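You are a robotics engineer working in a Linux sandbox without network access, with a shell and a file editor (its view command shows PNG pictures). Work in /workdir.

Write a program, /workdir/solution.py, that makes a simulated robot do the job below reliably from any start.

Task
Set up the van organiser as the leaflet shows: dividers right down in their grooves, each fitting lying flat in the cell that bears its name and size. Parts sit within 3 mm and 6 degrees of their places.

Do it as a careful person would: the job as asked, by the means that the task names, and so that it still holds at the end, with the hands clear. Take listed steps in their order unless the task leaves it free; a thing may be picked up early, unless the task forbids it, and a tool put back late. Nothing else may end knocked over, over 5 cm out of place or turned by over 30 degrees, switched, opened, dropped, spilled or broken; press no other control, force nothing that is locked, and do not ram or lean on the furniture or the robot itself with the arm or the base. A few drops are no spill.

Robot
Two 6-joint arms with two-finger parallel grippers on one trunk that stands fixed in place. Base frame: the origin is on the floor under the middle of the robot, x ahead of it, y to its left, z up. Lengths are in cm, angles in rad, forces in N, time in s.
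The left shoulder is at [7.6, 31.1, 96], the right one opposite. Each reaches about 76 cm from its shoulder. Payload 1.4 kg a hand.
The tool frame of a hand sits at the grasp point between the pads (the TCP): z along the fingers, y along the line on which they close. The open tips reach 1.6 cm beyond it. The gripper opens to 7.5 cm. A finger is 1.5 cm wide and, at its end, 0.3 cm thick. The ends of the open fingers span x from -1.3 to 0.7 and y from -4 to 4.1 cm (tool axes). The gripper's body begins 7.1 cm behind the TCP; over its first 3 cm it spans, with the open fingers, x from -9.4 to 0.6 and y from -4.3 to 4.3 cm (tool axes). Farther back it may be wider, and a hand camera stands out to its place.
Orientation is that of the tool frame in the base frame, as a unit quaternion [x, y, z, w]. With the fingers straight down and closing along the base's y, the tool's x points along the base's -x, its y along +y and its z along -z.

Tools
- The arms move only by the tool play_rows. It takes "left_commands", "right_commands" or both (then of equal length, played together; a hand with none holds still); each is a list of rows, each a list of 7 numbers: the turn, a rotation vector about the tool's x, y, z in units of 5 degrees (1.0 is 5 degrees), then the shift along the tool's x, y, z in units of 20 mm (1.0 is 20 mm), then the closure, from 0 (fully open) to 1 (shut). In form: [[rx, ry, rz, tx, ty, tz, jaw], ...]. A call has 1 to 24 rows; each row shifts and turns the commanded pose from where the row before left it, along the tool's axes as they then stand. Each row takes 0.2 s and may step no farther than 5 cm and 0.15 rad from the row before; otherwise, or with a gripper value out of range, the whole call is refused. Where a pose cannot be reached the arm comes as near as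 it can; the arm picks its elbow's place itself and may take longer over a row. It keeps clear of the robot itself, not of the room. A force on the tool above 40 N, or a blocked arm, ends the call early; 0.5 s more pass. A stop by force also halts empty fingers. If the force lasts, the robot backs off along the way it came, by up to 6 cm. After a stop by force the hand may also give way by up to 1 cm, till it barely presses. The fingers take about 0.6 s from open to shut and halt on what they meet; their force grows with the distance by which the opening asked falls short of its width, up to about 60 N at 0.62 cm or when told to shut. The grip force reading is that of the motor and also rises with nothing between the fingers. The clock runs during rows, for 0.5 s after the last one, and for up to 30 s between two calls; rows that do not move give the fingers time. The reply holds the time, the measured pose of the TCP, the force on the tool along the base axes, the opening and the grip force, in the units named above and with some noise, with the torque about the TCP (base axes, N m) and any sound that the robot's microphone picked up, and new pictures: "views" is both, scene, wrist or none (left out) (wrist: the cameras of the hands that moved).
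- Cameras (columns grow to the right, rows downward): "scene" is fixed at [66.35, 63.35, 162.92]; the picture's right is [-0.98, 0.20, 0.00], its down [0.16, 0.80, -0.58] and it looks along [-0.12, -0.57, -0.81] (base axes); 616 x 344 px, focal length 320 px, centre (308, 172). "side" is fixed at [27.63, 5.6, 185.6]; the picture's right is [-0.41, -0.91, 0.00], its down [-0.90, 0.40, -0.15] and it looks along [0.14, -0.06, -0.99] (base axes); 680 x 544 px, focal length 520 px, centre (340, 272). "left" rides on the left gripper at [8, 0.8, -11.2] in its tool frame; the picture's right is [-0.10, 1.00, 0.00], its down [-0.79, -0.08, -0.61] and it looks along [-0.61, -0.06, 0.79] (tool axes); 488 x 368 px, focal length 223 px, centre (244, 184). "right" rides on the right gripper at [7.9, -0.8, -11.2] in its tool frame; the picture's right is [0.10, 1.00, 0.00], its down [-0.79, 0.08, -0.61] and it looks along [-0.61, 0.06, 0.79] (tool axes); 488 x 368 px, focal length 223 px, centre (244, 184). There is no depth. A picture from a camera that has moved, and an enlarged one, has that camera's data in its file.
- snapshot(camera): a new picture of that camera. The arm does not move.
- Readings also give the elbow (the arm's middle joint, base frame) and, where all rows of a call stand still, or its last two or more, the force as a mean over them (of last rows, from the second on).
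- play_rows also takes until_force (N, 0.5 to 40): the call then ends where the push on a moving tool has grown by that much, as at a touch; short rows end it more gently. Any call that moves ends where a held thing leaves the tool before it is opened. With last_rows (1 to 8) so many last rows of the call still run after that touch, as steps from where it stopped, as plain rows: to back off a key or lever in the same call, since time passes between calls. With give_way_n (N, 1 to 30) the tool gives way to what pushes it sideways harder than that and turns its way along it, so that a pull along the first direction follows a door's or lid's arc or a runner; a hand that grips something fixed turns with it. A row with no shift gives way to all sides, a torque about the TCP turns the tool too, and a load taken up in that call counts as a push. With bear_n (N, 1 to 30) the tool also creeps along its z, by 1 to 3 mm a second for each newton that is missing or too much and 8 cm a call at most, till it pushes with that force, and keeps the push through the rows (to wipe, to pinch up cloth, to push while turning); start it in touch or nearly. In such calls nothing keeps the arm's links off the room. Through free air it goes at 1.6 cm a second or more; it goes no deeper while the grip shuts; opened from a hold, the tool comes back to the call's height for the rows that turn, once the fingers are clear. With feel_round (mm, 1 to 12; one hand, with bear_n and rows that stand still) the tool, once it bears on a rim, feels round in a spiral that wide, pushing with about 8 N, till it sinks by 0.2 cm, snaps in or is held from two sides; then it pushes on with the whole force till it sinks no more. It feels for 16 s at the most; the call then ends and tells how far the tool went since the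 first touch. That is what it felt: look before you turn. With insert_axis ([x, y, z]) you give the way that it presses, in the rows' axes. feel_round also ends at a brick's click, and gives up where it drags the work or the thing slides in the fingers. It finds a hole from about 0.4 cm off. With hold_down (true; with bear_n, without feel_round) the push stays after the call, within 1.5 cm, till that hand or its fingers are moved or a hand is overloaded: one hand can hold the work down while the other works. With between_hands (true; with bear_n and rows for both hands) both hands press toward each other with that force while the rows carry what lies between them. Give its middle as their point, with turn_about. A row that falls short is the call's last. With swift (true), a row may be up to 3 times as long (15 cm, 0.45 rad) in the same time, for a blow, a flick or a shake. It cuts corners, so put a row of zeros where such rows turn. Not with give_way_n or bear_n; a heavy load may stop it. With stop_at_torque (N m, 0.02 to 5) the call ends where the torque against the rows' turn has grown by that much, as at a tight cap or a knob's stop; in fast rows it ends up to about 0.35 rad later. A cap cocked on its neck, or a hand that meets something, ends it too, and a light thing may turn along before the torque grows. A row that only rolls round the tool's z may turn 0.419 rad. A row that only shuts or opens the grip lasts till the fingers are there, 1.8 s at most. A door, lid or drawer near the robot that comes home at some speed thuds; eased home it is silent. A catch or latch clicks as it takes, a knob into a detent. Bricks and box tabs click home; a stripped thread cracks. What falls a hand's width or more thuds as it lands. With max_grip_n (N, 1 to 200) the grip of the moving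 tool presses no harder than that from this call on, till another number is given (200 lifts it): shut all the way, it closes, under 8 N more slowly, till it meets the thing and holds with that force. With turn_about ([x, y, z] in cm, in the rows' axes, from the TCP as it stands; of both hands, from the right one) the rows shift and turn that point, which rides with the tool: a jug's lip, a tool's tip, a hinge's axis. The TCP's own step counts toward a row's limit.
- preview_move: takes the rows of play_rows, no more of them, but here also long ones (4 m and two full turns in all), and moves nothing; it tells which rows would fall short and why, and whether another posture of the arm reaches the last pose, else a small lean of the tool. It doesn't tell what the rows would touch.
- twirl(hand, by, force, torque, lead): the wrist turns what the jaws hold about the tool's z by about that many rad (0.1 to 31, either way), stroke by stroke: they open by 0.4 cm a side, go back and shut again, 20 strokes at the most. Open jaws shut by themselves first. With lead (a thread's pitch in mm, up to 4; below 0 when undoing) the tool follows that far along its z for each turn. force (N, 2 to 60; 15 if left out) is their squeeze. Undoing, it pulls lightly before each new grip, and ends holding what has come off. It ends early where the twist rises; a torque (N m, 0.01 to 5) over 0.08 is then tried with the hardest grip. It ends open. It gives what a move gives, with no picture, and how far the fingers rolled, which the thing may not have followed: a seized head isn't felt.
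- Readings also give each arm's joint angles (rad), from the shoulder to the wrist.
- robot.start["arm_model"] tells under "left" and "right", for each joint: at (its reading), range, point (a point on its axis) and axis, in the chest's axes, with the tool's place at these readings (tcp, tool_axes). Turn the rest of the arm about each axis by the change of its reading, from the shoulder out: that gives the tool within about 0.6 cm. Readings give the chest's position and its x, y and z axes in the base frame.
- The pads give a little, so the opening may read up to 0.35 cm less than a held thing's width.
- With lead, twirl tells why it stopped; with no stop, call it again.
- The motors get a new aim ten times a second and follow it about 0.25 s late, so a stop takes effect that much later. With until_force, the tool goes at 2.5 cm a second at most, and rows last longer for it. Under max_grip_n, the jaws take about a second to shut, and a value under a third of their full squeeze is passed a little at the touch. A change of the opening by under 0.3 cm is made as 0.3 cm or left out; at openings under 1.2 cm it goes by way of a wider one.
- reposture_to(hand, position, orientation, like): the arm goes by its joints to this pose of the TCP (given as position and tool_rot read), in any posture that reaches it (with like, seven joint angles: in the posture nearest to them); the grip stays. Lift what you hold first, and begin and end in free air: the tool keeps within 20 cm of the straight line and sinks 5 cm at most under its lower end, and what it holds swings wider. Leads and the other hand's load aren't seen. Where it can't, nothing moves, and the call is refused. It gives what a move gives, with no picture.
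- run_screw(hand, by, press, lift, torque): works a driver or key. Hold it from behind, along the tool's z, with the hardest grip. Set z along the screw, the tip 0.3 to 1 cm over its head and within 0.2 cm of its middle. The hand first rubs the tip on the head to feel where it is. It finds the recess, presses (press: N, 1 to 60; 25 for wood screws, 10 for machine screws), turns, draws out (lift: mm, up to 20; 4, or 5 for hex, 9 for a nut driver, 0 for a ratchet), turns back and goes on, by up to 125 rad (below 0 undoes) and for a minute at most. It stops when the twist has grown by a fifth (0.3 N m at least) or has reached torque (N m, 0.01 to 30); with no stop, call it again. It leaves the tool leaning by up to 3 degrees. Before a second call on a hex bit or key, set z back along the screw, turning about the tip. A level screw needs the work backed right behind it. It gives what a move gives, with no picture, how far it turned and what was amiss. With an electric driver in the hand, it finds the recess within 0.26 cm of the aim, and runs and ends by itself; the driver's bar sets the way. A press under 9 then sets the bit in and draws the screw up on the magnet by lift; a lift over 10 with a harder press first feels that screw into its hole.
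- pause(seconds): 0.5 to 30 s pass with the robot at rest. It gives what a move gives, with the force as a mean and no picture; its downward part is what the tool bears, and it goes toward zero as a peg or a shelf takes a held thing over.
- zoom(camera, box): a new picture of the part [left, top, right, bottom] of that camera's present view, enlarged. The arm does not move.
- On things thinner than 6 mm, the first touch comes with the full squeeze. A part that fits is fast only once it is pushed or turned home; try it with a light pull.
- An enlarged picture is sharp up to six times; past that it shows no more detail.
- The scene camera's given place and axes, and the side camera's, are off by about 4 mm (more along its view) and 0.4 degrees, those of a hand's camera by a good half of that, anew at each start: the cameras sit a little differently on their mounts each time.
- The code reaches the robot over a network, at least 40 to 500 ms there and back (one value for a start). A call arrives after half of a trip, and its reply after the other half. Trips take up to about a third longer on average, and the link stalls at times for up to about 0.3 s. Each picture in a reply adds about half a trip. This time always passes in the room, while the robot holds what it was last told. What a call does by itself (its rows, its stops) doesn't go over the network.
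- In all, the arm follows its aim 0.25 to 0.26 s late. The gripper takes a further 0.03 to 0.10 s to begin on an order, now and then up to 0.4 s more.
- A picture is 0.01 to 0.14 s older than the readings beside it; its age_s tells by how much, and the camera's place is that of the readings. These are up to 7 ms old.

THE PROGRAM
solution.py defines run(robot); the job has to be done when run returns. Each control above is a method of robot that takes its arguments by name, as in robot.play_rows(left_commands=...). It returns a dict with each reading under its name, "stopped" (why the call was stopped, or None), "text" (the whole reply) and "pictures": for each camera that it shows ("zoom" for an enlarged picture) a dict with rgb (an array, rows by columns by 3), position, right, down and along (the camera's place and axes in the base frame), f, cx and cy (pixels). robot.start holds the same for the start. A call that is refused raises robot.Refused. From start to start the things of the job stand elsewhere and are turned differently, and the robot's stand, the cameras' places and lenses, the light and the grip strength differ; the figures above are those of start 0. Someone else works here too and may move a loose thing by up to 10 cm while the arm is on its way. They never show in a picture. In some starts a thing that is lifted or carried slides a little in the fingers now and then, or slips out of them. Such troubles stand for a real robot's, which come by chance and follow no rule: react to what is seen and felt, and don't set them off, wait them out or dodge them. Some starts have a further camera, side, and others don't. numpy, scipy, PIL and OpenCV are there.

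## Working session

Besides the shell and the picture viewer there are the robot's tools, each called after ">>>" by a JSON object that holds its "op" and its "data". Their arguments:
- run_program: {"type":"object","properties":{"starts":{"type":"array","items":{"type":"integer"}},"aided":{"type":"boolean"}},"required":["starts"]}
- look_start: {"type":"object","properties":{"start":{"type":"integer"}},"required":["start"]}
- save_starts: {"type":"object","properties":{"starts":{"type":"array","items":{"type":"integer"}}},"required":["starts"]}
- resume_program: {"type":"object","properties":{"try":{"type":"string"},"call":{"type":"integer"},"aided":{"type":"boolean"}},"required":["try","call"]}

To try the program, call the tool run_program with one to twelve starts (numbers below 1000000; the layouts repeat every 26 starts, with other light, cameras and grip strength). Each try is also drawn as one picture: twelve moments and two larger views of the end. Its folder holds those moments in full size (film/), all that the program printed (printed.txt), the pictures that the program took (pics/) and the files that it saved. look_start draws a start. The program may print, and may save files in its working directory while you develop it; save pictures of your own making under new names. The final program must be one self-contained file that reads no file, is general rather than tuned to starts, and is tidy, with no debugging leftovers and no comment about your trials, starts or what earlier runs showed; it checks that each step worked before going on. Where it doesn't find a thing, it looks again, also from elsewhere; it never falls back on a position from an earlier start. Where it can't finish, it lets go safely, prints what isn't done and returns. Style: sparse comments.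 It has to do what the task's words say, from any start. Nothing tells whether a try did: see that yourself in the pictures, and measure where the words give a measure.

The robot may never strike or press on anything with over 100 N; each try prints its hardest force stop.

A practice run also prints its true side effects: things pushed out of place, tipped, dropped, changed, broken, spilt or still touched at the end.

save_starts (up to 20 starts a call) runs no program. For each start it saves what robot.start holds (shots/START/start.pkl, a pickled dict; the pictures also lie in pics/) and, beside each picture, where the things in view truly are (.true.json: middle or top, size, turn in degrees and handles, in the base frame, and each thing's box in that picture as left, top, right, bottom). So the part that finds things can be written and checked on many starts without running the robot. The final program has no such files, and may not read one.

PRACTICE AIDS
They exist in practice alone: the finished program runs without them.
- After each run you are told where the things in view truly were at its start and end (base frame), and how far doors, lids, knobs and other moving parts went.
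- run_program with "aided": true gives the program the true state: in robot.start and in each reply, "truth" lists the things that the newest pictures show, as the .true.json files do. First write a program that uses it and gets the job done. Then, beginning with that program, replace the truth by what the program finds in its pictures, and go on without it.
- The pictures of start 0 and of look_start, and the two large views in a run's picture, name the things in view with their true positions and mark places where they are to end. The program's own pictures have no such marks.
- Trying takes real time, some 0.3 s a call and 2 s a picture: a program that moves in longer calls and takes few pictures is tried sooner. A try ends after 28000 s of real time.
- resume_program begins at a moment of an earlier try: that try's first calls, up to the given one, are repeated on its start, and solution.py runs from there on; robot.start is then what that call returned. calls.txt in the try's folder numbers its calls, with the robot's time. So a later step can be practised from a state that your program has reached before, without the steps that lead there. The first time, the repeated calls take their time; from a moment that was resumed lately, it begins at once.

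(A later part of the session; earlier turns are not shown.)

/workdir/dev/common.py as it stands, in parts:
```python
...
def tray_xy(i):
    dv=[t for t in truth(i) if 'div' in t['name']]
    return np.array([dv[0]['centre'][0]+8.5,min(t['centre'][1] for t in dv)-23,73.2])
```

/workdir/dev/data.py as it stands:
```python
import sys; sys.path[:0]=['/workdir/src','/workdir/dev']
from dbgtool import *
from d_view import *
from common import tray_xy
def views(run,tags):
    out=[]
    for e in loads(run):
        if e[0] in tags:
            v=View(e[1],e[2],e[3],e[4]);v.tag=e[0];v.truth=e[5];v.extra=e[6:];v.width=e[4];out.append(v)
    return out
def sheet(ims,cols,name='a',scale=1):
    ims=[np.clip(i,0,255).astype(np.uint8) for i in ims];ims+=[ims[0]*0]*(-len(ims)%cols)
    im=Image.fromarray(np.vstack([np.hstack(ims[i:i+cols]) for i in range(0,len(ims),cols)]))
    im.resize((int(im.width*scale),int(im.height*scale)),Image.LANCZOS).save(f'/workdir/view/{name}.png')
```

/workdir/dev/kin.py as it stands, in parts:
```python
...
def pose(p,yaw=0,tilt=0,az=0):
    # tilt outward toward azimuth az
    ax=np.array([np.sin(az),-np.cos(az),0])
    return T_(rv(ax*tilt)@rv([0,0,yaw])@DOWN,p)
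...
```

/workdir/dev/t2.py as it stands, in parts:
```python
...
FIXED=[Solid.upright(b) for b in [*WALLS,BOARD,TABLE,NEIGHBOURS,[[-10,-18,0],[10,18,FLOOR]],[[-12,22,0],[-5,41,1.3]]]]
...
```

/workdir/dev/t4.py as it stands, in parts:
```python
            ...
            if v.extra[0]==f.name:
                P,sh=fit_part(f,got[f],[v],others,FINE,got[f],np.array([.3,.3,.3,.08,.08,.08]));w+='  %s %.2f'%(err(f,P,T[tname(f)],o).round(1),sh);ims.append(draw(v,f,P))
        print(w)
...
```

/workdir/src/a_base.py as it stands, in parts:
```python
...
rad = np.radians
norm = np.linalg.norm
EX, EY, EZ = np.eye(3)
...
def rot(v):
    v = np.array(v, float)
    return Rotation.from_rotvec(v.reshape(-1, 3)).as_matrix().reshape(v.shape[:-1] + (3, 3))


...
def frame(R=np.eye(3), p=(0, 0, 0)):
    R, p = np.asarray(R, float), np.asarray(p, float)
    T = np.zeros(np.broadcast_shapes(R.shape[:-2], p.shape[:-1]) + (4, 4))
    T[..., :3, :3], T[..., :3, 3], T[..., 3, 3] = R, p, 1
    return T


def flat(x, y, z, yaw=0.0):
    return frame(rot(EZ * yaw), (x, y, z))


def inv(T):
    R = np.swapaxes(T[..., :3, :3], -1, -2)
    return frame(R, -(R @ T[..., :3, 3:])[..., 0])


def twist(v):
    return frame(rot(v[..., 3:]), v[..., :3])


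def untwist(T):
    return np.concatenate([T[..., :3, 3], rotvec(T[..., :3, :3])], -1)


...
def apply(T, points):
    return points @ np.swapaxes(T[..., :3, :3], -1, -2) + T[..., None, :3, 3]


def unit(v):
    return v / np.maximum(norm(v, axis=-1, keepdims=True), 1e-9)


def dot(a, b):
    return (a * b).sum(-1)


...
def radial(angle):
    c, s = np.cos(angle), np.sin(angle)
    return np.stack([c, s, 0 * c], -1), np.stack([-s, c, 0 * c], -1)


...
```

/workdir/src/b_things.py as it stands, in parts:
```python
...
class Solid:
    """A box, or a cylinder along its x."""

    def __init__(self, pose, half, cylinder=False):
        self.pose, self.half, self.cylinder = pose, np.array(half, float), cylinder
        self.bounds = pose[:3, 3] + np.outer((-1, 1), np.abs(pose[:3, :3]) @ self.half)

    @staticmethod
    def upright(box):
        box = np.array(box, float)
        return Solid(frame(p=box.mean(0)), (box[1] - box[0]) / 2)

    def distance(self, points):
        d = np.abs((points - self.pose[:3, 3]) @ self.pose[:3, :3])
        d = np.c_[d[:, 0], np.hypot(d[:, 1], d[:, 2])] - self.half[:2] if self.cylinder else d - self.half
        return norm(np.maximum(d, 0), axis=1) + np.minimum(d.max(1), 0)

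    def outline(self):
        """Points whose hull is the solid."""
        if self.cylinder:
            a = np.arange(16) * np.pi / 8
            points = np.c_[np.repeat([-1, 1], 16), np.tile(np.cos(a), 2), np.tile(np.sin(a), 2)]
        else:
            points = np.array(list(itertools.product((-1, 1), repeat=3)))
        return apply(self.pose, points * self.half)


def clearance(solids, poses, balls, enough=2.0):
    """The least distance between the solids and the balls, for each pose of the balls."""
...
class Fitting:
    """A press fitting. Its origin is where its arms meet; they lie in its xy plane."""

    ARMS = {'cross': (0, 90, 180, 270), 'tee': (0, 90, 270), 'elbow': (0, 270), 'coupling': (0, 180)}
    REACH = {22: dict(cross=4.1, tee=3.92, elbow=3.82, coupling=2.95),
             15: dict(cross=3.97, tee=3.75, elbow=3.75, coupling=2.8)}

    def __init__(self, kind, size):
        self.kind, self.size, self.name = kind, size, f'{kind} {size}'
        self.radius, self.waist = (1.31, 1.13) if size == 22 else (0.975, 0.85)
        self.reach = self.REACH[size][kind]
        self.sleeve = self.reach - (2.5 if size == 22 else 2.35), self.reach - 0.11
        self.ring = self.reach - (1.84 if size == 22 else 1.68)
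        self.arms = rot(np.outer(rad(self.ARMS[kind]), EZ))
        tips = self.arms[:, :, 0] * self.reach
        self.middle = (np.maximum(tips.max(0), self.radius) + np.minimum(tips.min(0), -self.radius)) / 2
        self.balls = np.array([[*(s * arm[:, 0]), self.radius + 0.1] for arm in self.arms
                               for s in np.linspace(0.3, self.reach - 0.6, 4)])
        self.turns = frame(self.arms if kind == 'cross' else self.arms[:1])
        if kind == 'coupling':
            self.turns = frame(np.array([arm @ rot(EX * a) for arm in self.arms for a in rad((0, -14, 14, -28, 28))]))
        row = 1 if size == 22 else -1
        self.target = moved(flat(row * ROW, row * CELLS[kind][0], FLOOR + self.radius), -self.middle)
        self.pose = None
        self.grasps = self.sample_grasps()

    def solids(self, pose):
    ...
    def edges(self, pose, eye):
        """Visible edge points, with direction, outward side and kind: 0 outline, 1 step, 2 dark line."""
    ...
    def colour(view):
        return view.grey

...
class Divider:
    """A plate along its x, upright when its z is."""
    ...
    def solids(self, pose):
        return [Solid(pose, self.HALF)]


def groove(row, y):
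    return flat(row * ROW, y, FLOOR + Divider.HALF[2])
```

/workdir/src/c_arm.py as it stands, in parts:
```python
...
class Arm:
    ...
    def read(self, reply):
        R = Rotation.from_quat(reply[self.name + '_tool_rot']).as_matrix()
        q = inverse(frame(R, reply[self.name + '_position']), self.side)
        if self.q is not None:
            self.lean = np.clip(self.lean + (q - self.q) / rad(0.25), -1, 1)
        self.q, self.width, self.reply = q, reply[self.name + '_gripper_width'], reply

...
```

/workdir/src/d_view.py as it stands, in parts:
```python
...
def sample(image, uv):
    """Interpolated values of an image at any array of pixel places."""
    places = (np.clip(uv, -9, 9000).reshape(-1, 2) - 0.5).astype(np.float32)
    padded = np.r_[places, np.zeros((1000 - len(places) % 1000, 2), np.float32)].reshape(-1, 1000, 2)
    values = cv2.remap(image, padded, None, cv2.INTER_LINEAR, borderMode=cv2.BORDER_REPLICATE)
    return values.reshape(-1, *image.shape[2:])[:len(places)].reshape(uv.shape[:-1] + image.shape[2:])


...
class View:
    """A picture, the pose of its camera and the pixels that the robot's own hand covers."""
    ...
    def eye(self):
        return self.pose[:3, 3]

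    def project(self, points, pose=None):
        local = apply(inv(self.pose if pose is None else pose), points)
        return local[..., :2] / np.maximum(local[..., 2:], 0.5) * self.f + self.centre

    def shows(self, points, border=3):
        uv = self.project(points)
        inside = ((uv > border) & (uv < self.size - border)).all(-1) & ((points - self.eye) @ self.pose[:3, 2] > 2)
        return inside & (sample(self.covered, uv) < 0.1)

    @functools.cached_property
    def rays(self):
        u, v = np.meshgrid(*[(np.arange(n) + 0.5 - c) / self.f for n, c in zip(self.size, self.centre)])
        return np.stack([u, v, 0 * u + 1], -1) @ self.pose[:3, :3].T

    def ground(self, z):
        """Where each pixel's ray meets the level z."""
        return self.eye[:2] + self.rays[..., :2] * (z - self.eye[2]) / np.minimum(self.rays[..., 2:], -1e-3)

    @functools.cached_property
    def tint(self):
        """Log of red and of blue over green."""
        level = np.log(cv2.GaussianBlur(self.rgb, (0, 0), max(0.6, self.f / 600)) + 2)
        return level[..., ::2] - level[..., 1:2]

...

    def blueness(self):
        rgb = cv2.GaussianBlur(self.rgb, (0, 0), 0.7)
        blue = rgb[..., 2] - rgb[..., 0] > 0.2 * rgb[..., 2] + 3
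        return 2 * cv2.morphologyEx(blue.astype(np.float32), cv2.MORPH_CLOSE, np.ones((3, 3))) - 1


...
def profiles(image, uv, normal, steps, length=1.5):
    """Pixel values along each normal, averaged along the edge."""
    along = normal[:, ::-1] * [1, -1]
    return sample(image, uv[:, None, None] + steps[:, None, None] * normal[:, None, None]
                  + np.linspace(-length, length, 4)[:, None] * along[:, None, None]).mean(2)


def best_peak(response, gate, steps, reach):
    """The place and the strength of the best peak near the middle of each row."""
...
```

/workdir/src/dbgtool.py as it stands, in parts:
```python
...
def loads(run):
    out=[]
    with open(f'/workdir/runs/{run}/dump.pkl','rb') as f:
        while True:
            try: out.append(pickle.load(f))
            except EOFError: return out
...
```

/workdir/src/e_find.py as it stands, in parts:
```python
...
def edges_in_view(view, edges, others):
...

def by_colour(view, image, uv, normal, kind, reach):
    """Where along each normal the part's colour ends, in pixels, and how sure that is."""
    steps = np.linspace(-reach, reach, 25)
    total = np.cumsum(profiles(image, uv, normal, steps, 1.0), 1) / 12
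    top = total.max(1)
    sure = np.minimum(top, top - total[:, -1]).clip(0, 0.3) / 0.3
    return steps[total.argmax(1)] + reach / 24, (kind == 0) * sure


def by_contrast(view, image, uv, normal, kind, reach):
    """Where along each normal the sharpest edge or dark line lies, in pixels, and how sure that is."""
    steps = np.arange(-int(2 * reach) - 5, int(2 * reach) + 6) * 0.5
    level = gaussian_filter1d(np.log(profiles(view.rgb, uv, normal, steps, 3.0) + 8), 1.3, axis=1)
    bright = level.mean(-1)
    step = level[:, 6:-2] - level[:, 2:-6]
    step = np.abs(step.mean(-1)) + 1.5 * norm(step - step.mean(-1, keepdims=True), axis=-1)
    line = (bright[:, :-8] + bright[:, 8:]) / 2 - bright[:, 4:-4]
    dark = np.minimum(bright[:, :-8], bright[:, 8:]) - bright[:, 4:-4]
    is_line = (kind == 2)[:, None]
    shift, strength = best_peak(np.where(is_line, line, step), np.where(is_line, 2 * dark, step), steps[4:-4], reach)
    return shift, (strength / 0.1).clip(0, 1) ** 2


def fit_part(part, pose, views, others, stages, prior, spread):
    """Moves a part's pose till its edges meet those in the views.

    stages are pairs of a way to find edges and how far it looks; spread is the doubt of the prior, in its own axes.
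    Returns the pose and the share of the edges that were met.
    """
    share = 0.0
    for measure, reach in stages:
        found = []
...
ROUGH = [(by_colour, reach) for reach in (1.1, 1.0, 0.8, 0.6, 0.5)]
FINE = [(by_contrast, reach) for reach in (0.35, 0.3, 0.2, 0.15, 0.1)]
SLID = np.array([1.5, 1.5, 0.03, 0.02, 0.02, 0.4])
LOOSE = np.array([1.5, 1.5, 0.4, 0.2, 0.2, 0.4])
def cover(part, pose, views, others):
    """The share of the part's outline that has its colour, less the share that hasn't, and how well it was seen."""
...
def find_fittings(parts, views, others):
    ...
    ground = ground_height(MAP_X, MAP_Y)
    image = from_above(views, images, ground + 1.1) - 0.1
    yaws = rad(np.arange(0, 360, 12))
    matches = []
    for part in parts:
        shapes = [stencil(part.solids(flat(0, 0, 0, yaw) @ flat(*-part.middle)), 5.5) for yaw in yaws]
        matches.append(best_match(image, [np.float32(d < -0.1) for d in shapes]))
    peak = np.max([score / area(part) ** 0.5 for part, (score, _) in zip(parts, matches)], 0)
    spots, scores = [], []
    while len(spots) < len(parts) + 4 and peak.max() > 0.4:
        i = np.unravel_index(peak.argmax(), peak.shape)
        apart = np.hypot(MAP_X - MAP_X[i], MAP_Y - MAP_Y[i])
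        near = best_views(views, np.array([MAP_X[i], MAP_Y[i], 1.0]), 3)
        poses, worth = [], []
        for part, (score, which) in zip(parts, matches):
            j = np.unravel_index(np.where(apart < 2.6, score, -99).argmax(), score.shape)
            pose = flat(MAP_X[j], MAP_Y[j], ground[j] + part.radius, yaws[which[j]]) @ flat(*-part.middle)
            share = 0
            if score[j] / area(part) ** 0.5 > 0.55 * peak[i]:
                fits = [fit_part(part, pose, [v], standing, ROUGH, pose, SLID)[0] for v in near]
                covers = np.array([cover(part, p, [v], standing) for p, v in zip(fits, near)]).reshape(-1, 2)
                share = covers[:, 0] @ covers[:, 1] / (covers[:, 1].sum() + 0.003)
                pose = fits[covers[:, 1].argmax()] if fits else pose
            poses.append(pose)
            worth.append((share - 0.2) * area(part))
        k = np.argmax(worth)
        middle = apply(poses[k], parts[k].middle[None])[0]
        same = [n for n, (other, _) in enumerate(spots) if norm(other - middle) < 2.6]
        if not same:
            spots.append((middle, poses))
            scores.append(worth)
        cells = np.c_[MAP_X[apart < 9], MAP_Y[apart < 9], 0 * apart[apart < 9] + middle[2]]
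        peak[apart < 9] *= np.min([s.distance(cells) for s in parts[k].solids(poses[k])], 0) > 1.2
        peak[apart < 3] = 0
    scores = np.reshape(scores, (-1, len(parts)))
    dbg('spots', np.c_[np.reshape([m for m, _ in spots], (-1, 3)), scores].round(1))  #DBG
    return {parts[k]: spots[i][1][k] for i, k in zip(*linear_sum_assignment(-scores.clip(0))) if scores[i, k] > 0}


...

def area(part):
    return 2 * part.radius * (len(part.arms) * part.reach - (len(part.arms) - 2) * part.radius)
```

```bash
cd /workdir/dev; python3 - <<'E'
p='/workdir/src/b_things.py';s=open(p).read()
a=s.index("    REACH = {22");b=s.index("        self.arms = rot(")
s=s[:a]+'''    RING = {'cross': 2.285, 'tee': 2.085, 'elbow': 2.04, 'coupling': 1.135}  # how far out a sleeve's dark line lies

    def __init__(self, kind, size):
        self.kind, self.size, self.name = kind, size, f'{kind} {size}'
        self.radius, self.waist, length = (1.298, 1.13, 1.667) if size == 22 else (0.965, 0.85, 1.512)
        self.ring = self.RING[kind]
        self.sleeve = self.ring - 0.66, self.ring + length
        self.reach = self.sleeve[1] + 0.15
'''+s[b:]
open(p,'w').write(s)
p='/workdir/src/e_find.py';s=open(p).read()
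a=s.index('def fit_part(');b=s.index('ROUGH = ')
s=s[:a]+'''def fit_part(part, pose, view, others, stages, spread, axes=np.eye(4)):
    """Moves a part's pose till its edges meet those in the view. Returns it and the share of the edges met.

    stages are pairs of a way to find edges and how far it looks.
    spread is the doubt of the pose given, along and about the axes, which ride with the part.
    """
    start, back, share = pose @ axes, inv(axes), 0.0
    held = start
    for measure, reach in stages:
        points, uv, normal, kind = edges_in_view(view, part.edges(held @ back, view.eye), others)
        if len(points) < 12:
            return held @ back, 0.0
        scale = view.f / ((points - view.eye) @ view.pose[:3, 2]).mean()
        shift, sure = measure(view, part, uv, normal, kind, max(reach * scale, 1.5))
        local, found = apply(inv(held), points), uv + shift[:, None] * normal
        for _ in range(4):
            seen = apply(inv(view.pose) @ held, local)
            miss = dot(found - view.project(apply(held, local)), normal) / scale
            g = view.f / scale / seen[:, 2:] * np.c_[normal, -dot(normal, seen[:, :2]) / seen[:, 2]]
            g = g @ view.pose[:3, :3].T @ held[:3, :3]
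            J = np.c_[g, np.cross(local, g)]
            weight = sure / (1 + (miss / (0.4 * reach)) ** 2) ** 2 / (0.6 * reach + 0.3 / scale) ** 2
            H = J.T @ (J * weight[:, None]) + np.diag(1 / spread ** 2)
            held = held @ twist(np.linalg.solve(H, J.T @ (weight * miss) - untwist(inv(start) @ held) / spread ** 2))
        share = (sure * (np.abs(miss) < 0.35 * reach)).sum() / max(len(miss), 25)
    return held @ back, share


'''+s[b:]
s=s.replace("def by_colour(view, image, uv,","def by_colour(view, part, uv,").replace("profiles(image, uv, normal, steps, 1.0)","profiles(part.colour(view), uv, normal, steps, 1.0)").replace("def by_contrast(view, image, uv,","def by_contrast(view, part, uv,")
s=s.replace("fit_part(part, pose, [v], standing, ROUGH, pose, SLID)[0]","fit_part(part, pose, v, standing, ROUGH, SLID)[0]")
s=s.replace("worth.append((share - 0.2) * area(part))","worth.append((share - 0.05) * area(part))")
s=s.replace('''        same = [n for n, (other, _) in enumerate(spots) if norm(other - middle) < 2.6]
        if not same:
            spots.append((middle, poses))
            scores.append(worth)
''','''        if clearance(taken, poses[k][None], parts[k].balls)[0] > -1.2:
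            taken += parts[k].solids(poses[k])
            spots.append((middle, poses))
            scores.append(worth)
''').replace("spots, scores = [], []","spots, scores, taken = [], [], []")
s=s.replace("def area(part):",'''def refine(part, pose, view, others):
    """The exact pose of a part that lies about there, perhaps aslant, and the share of its edges that were met."""
    best = fit_part(part, pose, view, others, ROUGH[2:] + FINE, LOOSE)
    middle = apply(pose, part.middle[None])[0]
    for axis in radial(np.arange(6) * np.pi / 3)[0]:
        if best[1] < 0.72:
            tilted = frame(rot(axis * 0.35), middle + 0.3 * EZ * (middle[2] < 0.7)) @ flat(*-middle) @ pose
            best = max(best, fit_part(part, tilted, view, others, ROUGH[2:] + FINE, LOOSE), key=lambda fit: fit[1])
    again = fit_part(part, best[0], view, others, FINE, LOOSE)
    return max(best, again, key=lambda fit: fit[1])


def area(part):''')
open(p,'w').write(s)
p='/workdir/dev/t4.py';s=open(p).read()
s=s.replace("P,sh=fit_part(f,got[f],[v],others,FINE,got[f],np.array([.3,.3,.3,.08,.08,.08]))","P,sh=refine(f,got[f],v,others)")
open(p,'w').write(s)
E
rm -f log.txt; time python3 t4.py 0 2 4 9 12 25
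```

```text
0 time 9 [20.5 -1.5]
  cross 22     [ 0.2 -0.5 -0.  -0.7  0.1]  [-0.  -0.5  0.3  0.1  0.2] 0.88
  tee 22       [ -0.4  -0.6  -3.6  -0.1 -18. ]  [-0.  -0.2  0.7 -0.5  0.1] 0.89
  elbow 22     [-2.4  3.8 -0.   0.6 -1.9]  [ 0.7  2.7  1.4 -0.   0.1] 0.85
  coupling 22  [-4.5 -2.8 -0.  -1.5  0. ]  [-2.8 -2.  -0.1 -0.1  0.4] 0.89
  cross 15     [ 1.6  0.1 -0.4 -0.9  0. ]  [ 0.1 -0.3 -0.9 -0.1  0.2] 0.86
  tee 15       [ 2.1 -1.8 -0.4  1.2 -1. ]  [ 4.3 -2.6 -0.4  0.1 -0. ] 0.86
  elbow 15     [ 2.9  0.  -0.4  0.4  0.1]  [ 0.1 -1.3 -2.9 -0.5  0.9] 0.88
  coupling 15  [  0.1  -0.3  -4.   11.3 -24. ]  [ 2.4  0.9 -3.1  1.  -3.2] 0.69
2 time 11 [17. -3.]
  cross 22     [-2.   0.1 -0.6  0.5  0.1]  [-0.1 -0.4 -0.2 -0.5  0.5] 0.85
  tee 22       [ -7.6  -1.2  -4.6   3.7 -18.9]  [-0.7 -1.7  0.5  0.2 -0.6] 0.90
  elbow 22     [ 0.2  2.6 -0.  -3.1  0. ]  [ 1.  -0.6 -3.8 -0.4  1. ] 0.86
  coupling 22  [ -2.7  -5.6  -5.6   6.3 -22. ]  [-0.8 -3.8 -0.8 -0.4 -2.1] 0.78
  cross 15     [-1.  -0.4 -0.4 -0.1  0.1]  [-0.1 -0.4 -0.6 -0.1  0.1] 0.82
  tee 15       [-0.6 -0.7 -0.4 -0.9  0. ]  [ 1.3 -1.3 -0.7 -0.4  0.6] 0.88
  elbow 15     [  1.9  -1.8  -2.9  -7.7 -27. ]  [ 1.3 -1.2 -4.3 -0.8 -2.6] 0.64
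  coupling 15  [ 5.   6.8 -0.3  1.4  0. ]  [ 5.6  3.9 -1.3  0.2  0. ] 0.89
4 time 9 [20.   -8.25]
  cross 22     [-1.9 -2.7 -0.   0.5  0. ]  [-0.3 -0.5 -0.1  0.2  0.1] 0.84
  tee 22       [-0.7 -5.3 -0.   1.2  0.1]  [-1.  -1.9 -0.4  0.3  0.6] 0.84
  elbow 22     [ 3.8  1.7 -0.  -3.1  0. ]  [-0.1  1.7 -1.2  0.   0.3] 0.85
  coupling 22  [-2.2 -2.4 -0.   0.7  0.1]  [-1.9 -2.3  0.3  0.5  0.5] 0.85
  cross 15     [  0.2  -0.6  -3.9   0.4 -19. ]  [-0.6  0.2 -0.5  2.4 -1.3] 0.87
  tee 15       [ 0.7 -4.8 -0.4  0.1  0. ]  [-0.1 -2.2 -0.3 -0.1  0.5] 0.86
  elbow 15     [  3.9  -3.1  -5.   -8.8 -21. ]  [ 0.6 -2.3  0.1 -0.1 -0.2] 0.78
  coupling 15  [ 1.1  0.3 -0.3  8.2  0. ]  [-0.4  1.  -0.6  0.3  0. ] 0.87
9 time 10 [17.   0.5]
  cross 22     [-1.  -2.  -0.  -0.7  0.2]  [ 0.2 -0.1 -1.   0.4  0.6] 0.87
  tee 22       [-0.7 -3.  -0.   1.8  0.1]  [-2.3 -1.5 -0.2 -0.2  0.6] 0.91
  elbow 22     [ 0.5 -0.4 -0.   7.   0. ]  [ 0.1  1.  -0.8  0.2  0.1] 0.89
  coupling 22  [ -1.2   3.9  -4.6  11.6 -23. ]  [-3.1 -0.7 -1.6  0.1 -4.9] 0.80
  cross 15     [-0.  -6.3 -0.4 -0.2  0.1]  [-0.  -1.5 -0.4 -0.5  0.4] 0.90
  tee 15       [ 0.6 -0.1 -0.4  0.1  0.1]  [ 1.4 -1.3 -0.4 -0.2  0.3] 0.75
  elbow 15     [ 0.1 -4.3 -0.4  0.4  0.1]  [ 0.7 -1.7 -1.1  0.2  0.6] 0.91
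  coupling 15  [ 1.5 -1.  -0.4  6.8  0. ]  [0.8 1.6 0.1 0.  0.2] 0.80
12 time 9 [18.75  5.75]
  cross 22     [ -0.3  -1.   -2.6  -5.8 -17.9]  [-0.2  0.1 -1.  -2.6 -0.2] 0.91
  tee 22       [-0.4 -3.5 -0.   0.9  0.1]  [ 1.4 -0.9  0.4 -0.4  0.7] 0.88
  elbow 22     [-1.5 -3.1 -0.  -1.2  0. ]  [ 0.4  0.9 -1.2 -0.2  0.2] 0.92
  coupling 22  [-0.3 -0.8 -0.   0.7  0. ]  [ 0.3 -1.3  0.5 -0.3  0.1] 0.81
  cross 15     [-0.9 -0.4 -0.4 -1.   0.1]  [ 0.  -0.2 -0.4 -0.5  0.3] 0.88
  tee 15       [ 1.8 -1.7 -0.3  1.   0. ]  [ 0.8 -0.6 -1.2  0.4  0.4] 0.88
  elbow 15     [-1.   0.5 -0.4  0.8  0.1]  [ 0.2  0.1 -1.1 -0.8  1. ] 0.87
  coupling 15  [ 1.4 -0.1 -0.3 -0.1  0. ]  [1.4 0.7 0.1 0.4 0. ] 0.91
25 time 11 [20.   1.5]
  cross 22     [-1.9 -2.  -0.  -1.   0. ]  [-0.7 -0.3  0.7 -0.5  0.2] 0.84
  tee 22       [ 2.1 -3.6 -0.   0.4  0.1]  [ 0.9 -1.7  0.9  0.3  0.4] 0.85
  elbow 22     [ -0.3   2.5   0.4  -0.9 -20. ]  [-0.4  2.6 -1.3 -0.2  0.5] 0.82
  coupling 22  [-1.7 -3.7 -0.   0.5  0. ]  [-1.5 -2.2  2.2 -0.3  0. ] 0.83
  cross 15     [-1.4 -0.5 -0.4 -1.1  0.2]  [ 0.1 -0.3 -0.4  0.   0.3] 0.86
  tee 15       [-0.5 -1.7 -0.4 -0.1  0. ]  [ 0.3 -0.3 -0.8 -0.3  0.6] 0.87
  elbow 15     [ 3.2 -1.1 -0.3  0.   0. ]
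  coupling 15  [-4.4  4.2 -0.4  4.2  0. ]  [-1.1  3.5 -1.1  0.1  0.7] 0.86
real	1m18.804s
user	1m20.956s
sys	0m0.735s
```

```bash
cd /workdir/dev; python3 - <<'E'
p='/workdir/src/b_things.py';s=open(p).read()
s=s.replace('''    @staticmethod
    def colour(view):
        return view.grey
''','''    @staticmethod
    def colour(view):
        return view.grey

    def upright(self, pose):
        """The same place, with a coupling rolled so that its z points up."""
        if self.kind != 'coupling':
            return pose
        x, y = pose[:3, 0], unit(np.cross(EZ, pose[:3, 0]))
        return frame(np.c_[x, y, np.cross(x, y)], pose[:3, 3])
''')
s=s.replace('''        return [Solid(pose, self.HALF)]
''','''        return [Solid(pose, self.HALF)]

    def edges(self, pose, eye):
        """Points of the outline, with direction, outward side and kind."""
        rows, local = [], apply(inv(pose), eye[None])[0]
        for k, a, b in itertools.product(range(3), (1, -1), (1, -1)):
            along, u, v = np.roll(np.eye(3), -k, 0) * [[1], [a], [b]]
            if (local @ u > abs(u) @ self.HALF) != (local @ v > abs(v) @ self.HALF):
                count = int(self.HALF[k] / 0.12) + 3
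                for s in (np.arange(count) + 0.5) * 2 / count - 1:
                    rows.append(np.r_[(s * along + u + v) * self.HALF, along, u + v])
        points, along, out = np.split(np.array(rows), 3, 1)
        return apply(pose, points), along @ pose[:3, :3].T, out @ pose[:3, :3].T, np.zeros(len(rows))

    @staticmethod
    def colour(view):
        return view.yellow

    @staticmethod
    def upright(pose):
        return pose
''')
s+='''

RACK_SLOTS = [flat(-8.5, 23 + 3.4 * k, Divider.HALF[2]) for k in range(6)]
'''
open(p,'w').write(s)
p='/workdir/src/d_view.py';s=open(p).read()
s=s.replace('''    def blueness(self):''','''    @functools.cached_property
    def yellow(self):
        """From 1 where a pixel has the dividers' colour to -1 where it hasn't; 0 where the hand covers it."""
        yellow = np.minimum(-0.75 - self.tint[..., 1], self.tint[..., 0] - 0.05) / 0.1
        return np.float32(yellow.clip(-1, 1) * (self.covered < 0.1))

    def blueness(self):''')
open(p,'w').write(s)
p='/workdir/src/e_find.py';s=open(p).read()
s=s.replace('''def fit_part(''','''def by_hue(view, part, uv, normal, kind, reach):
    """Where along each normal the yellow falls off, in pixels, and how sure that is."""
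    steps = np.arange(-int(2 * reach) - 5, int(2 * reach) + 6) * 0.5
    rgb = gaussian_filter1d(profiles(view.rgb, uv, normal, steps, 1.5), 1.3, axis=1)
    level = rgb @ [0.15, 0.5, -1] / (rgb.mean((1, 2))[:, None] + 20)
    fall = level[:, 2:-6] - level[:, 6:-2]
    inside = np.maximum(*[sample(view.yellow, uv[:, None] + (steps[4:-4, None] - d) * normal[:, None]) for d in (1, 2)])
    shift, strength = best_peak(fall, fall * (inside > -0.9), steps[4:-4], reach)
    return shift, (strength / 0.12).clip(0, 1) ** 2


def fit_part(''')
s=s.replace("SLID = ","YELLOW = [(by_hue, reach) for reach in (1.0, 0.7, 0.5, 0.3, 0.2, 0.12, 0.1)]\nSLID = ")
open(p,'w').write(s)
E
cat > t9.py <<'E'
from t4 import *
L=[e for e in loads('010_start6') if e[0]=='view' and e[1]];o=tray_xy(6);ims=[]
for e in L:
    if e[1][:2] not in('pr','ov','ou'): continue
    v=View(e[3],e[4]@e[5],e[5],e[6]);im=v.rgb.copy()
    D=[Divider(flat(*(np.array(t['centre'])-o),rad(t['yaw']+90))) for t in e[7] if 'div' in t['name']]
    for d in D:
        oth=FIXED[:5]+[s for x in D if x is not d for s in x.solids(x.pose)]
        P0=d.pose@twist(np.array([.3,.2,0,0,0,.02]))
        P,sh=fit_part(d,P0,v,oth,YELLOW,np.array([1,.5,.2,.05,.05,.1]));print(e[1],d.pose[:3,3].round(1),(untwist(inv(d.pose)@P)*[10,10,10,57,57,57]).round(1),round(sh,2),np.round(cover(d,d.pose,[v],oth),2))
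        pts,uv,n,k=edges_in_view(v,d.edges(P,v.eye),oth)
        for u in uv: cv2.circle(im,tuple(int(x) for x in (u-.5)*8),4,(255,0,0),-1,cv2.LINE_AA,3)
    ims+=[im,np.dstack([v.yellow*127+128]*3)]
sheet(ims[:12],4,'a',1)
E
python3 t9.py
```

```text
pre0 [-8.5 40.   1.8] [-0.   0.6 -0.3 -0.1  0.3  0.3] 0.91 [0.51 0.01]
pre0 [-8.5 36.6  1.8] [ 0.6  1.  -0.9 -1.3  1.1  0.3] 0.5 [0.6  0.83]
pre0 [-8.5 33.2  1.8] [ 2.5  3.2 -0.5  6.8 -3.  -1.6] 0.65 [0.56 1.12]
pre0 [-8.5 29.8  1.8] [ 2.2  1.9 -0.8  3.5 -1.9 -1. ] 0.77 [0.38 1.42]
pre0 [-8.5 26.4  1.8] [ 1.2  0.7 -0.4 -0.6  1.  -0.1] 0.74 [0.27 1.66]
pre0 [-8.5 23.   1.8] [ 1.   0.1 -0.3  2.6  1.4  0.3] 0.66 [0.5  1.73]
over0 [-8.5 40.   1.8] [3.  2.  0.  0.  0.  1.1] 0.0 [0. 0.]
over0 [-8.5 36.6  1.8] [3.  2.  0.  0.  0.  1.1] 0.0 [0. 0.]
over0 [-8.5 33.2  1.8] [3.  2.  0.  0.  0.  1.1] 0.0 [0. 0.]
over0 [-8.5 29.8  1.8] [-0.5  0.7 -0.3 -0.2  0.  -0.6] 0.8 [0.51 0.  ]
over0 [-8.5 26.4  1.8] [-0.4  1.5 -0.3  0.3  0.2 -1.5] 0.46 [0.53 0.01]
over0 [-5.1 12.   6.4] [ 1.1 -0.5 -0.1 -0.5 -0.7 -0.3] 0.87 [0.05 0.13]
out0 [-8.5 40.   1.8] [3.  2.  0.  0.  0.  1.1] 0.0 [0. 0.]
out0 [-8.5 36.6  1.8] [3.  2.  0.  0.  0.  1.1] 0.0 [0. 0.]
out0 [-8.5 33.2  1.8] [1.4 2.2 0.  0.  0.  1.4] 0.0 [0.45 0.  ]
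out0 [-8.5 29.8  1.8] [-0.2  2.2 -0.3  0.7 -0.2 -2. ] 0.5 [0.44 0.01]
out0 [-8.5 26.4  1.8] [-0.3  1.2 -0.2  0.2  0.1 -1. ] 0.51 [0.53 0.01]
out0 [-5.1 12.   2.2] [ 0.4 -0.5 -0.   1.4 -0.2 -0.7] 0.72 [-0.32  0.64]
pre1 [-8.5 40.   1.8] [ 0.3  1.1 -0.7 -0.1  0.2  0.3] 0.64 [0.53 0.85]
pre1 [-8.5 36.6  1.8] [ 2.3  3.3 -0.5  6.4 -2.8 -1.4] 0.66 [0.54 1.14]
pre1 [-8.5 33.2  1.8] [ 2.   2.  -0.7  3.1 -1.9 -0.8] 0.78 [0.39 1.44]
pre1 [-8.5 29.8  1.8] [ 0.7  0.6 -0.8 -0.5  1.1  0.1] 0.85 [0.27 1.67]
pre1 [-8.5 26.4  1.8] [ 0.9 -0.1  0.   1.4  1.5  0.2] 0.73 [0.48 1.73]
pre1 [-5.1 12.   2.2] [-2.3 -0.1  0.4  0.6 -0.3 -0.5] 0.7 [0.69 0.19]
over1 [-8.5 40.   1.8] [3.  2.  0.  0.  0.  1.1] 0.0 [0. 0.]
over1 [-8.5 36.6  1.8] [3.  2.  0.  0.  0.  1.1] 0.0 [0. 0.]
over1 [-8.5 33.2  1.8] [3.  2.  0.  0.  0.  1.1] 0.0 [0. 0.]
over1 [-8.5 29.8  1.8] [3.  2.  0.  0.  0.  1.1] 0.0 [0. 0.]
over1 [-5.   3.1  6.3] [ 2.  -1.3 -0.1 -0.3 -0.5 -0.4] 0.94 [0.05 0.14]
over1 [-5.1 12.   2.2] [ 5.2  0.3 -0.1 -0.6 -0.7 -0.3] 0.66 [0.57 0.62]
out1 [-8.5 40.   1.8] [3.  2.  0.  0.  0.  1.1] 0.0 [0. 0.]
out1 [-8.5 36.6  1.8] [3.  2.  0.  0.  0.  1.1] 0.0 [0. 0.]
out1 [-8.5 33.2  1.8] [3.  2.  0.  0.  0.  1.1] 0.0 [0. 0.]
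out1 [-8.5 29.8  1.8] [3.  2.  0.  0.  0.  1.1] 0.0 [0. 0.]
out1 [-5.   3.1  2.2] [ 3.4 -1.1  0.1  1.7 -0.2 -0.2] 0.79 [-0.22  0.71]
out1 [-5.1 12.   2.2] [ 5.   0.3 -0.  -0.7 -0.  -0.1] 0.6 [0.31 0.63]
pre2 [-8.5 40.   1.8] [ 2.3  3.1 -0.8  6.9 -3.  -1.5] 0.75 [0.49 1.15]
pre2 [-8.5 36.6  1.8] [ 1.9  1.8 -0.7  2.9 -1.7 -0.8] 0.7 [0.41 1.46]
pre2 [-8.5 33.2  1.8] [ 0.7  0.5 -0.8 -0.7  1.5  0. ] 0.86 [0.33 1.68]
pre2 [-8.5 29.8  1.8] [ 2.4 -0.3  0.1  0.7  0.3  0.3] 0.74 [0.54 1.73]
pre2 [-5.   3.1  2.2] [ 3.  -0.1  0.7  0.3 -0.5  0.6] 0.63 [0.54 0.  ]
pre2 [-5.1 12.   2.2] [-2.5  0.1  0.4  0.6 -0.7 -0.2] 0.7 [0.72 0.14]
over2 [-8.5 40.   1.8] [3.  2.  0.  0.  0.  1.1] 0.0 [0. 0.]
over2 [-8.5 36.6  1.8] [3.  2.  0.  0.  0.  1.1] 0.0 [0. 0.]
over2 [-8.5 33.2  1.8] [3.  2.  0.  0.  0.  1.1] 0.0 [0. 0.]
over2 [-5.1 -3.   6.3] [ 0.9 -0.6 -0.1 -1.  -0.5 -0.2] 0.97 [0.06 0.12]
over2 [-5.   3.1  2.2] [ 3.  -0.2 -0.1 -0.8 -0.1  0.8] 0.58 [-0.06  0.81]
over2 [-5.1 12.   2.2] [ 3.   0.4 -0.2 -0.4 -0.9 -0.7] 0.7 [0.78 0.07]
out2 [-8.5 40.   1.8] [3.  2.  0.  0.  0.  1.1] 0.0 [0. 0.]
out2 [-8.5 36.6  1.8] [3.  2.  0.  0.  0.  1.1] 0.0 [0. 0.]
out2 [-8.5 33.2  1.8] [3.  2.  0.  0.  0.  1.1] 0.0 [0. 0.]
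out2 [-5.  -3.   2.2] [-0.4 -0.6 -0.1  1.5 -0.1 -0.1] 0.94 [0.21 0.77]
out2 [-5.   3.1  2.2] [-0.5 -0.2 -0.2 -1.   0.1  0.7] 0.4 [-0.18  0.81]
out2 [-5.1 12.   2.2] [ 3.   0.4 -0.1 -0.6 -0.6 -0.4] 0.74 [0.68 0.4 ]
```

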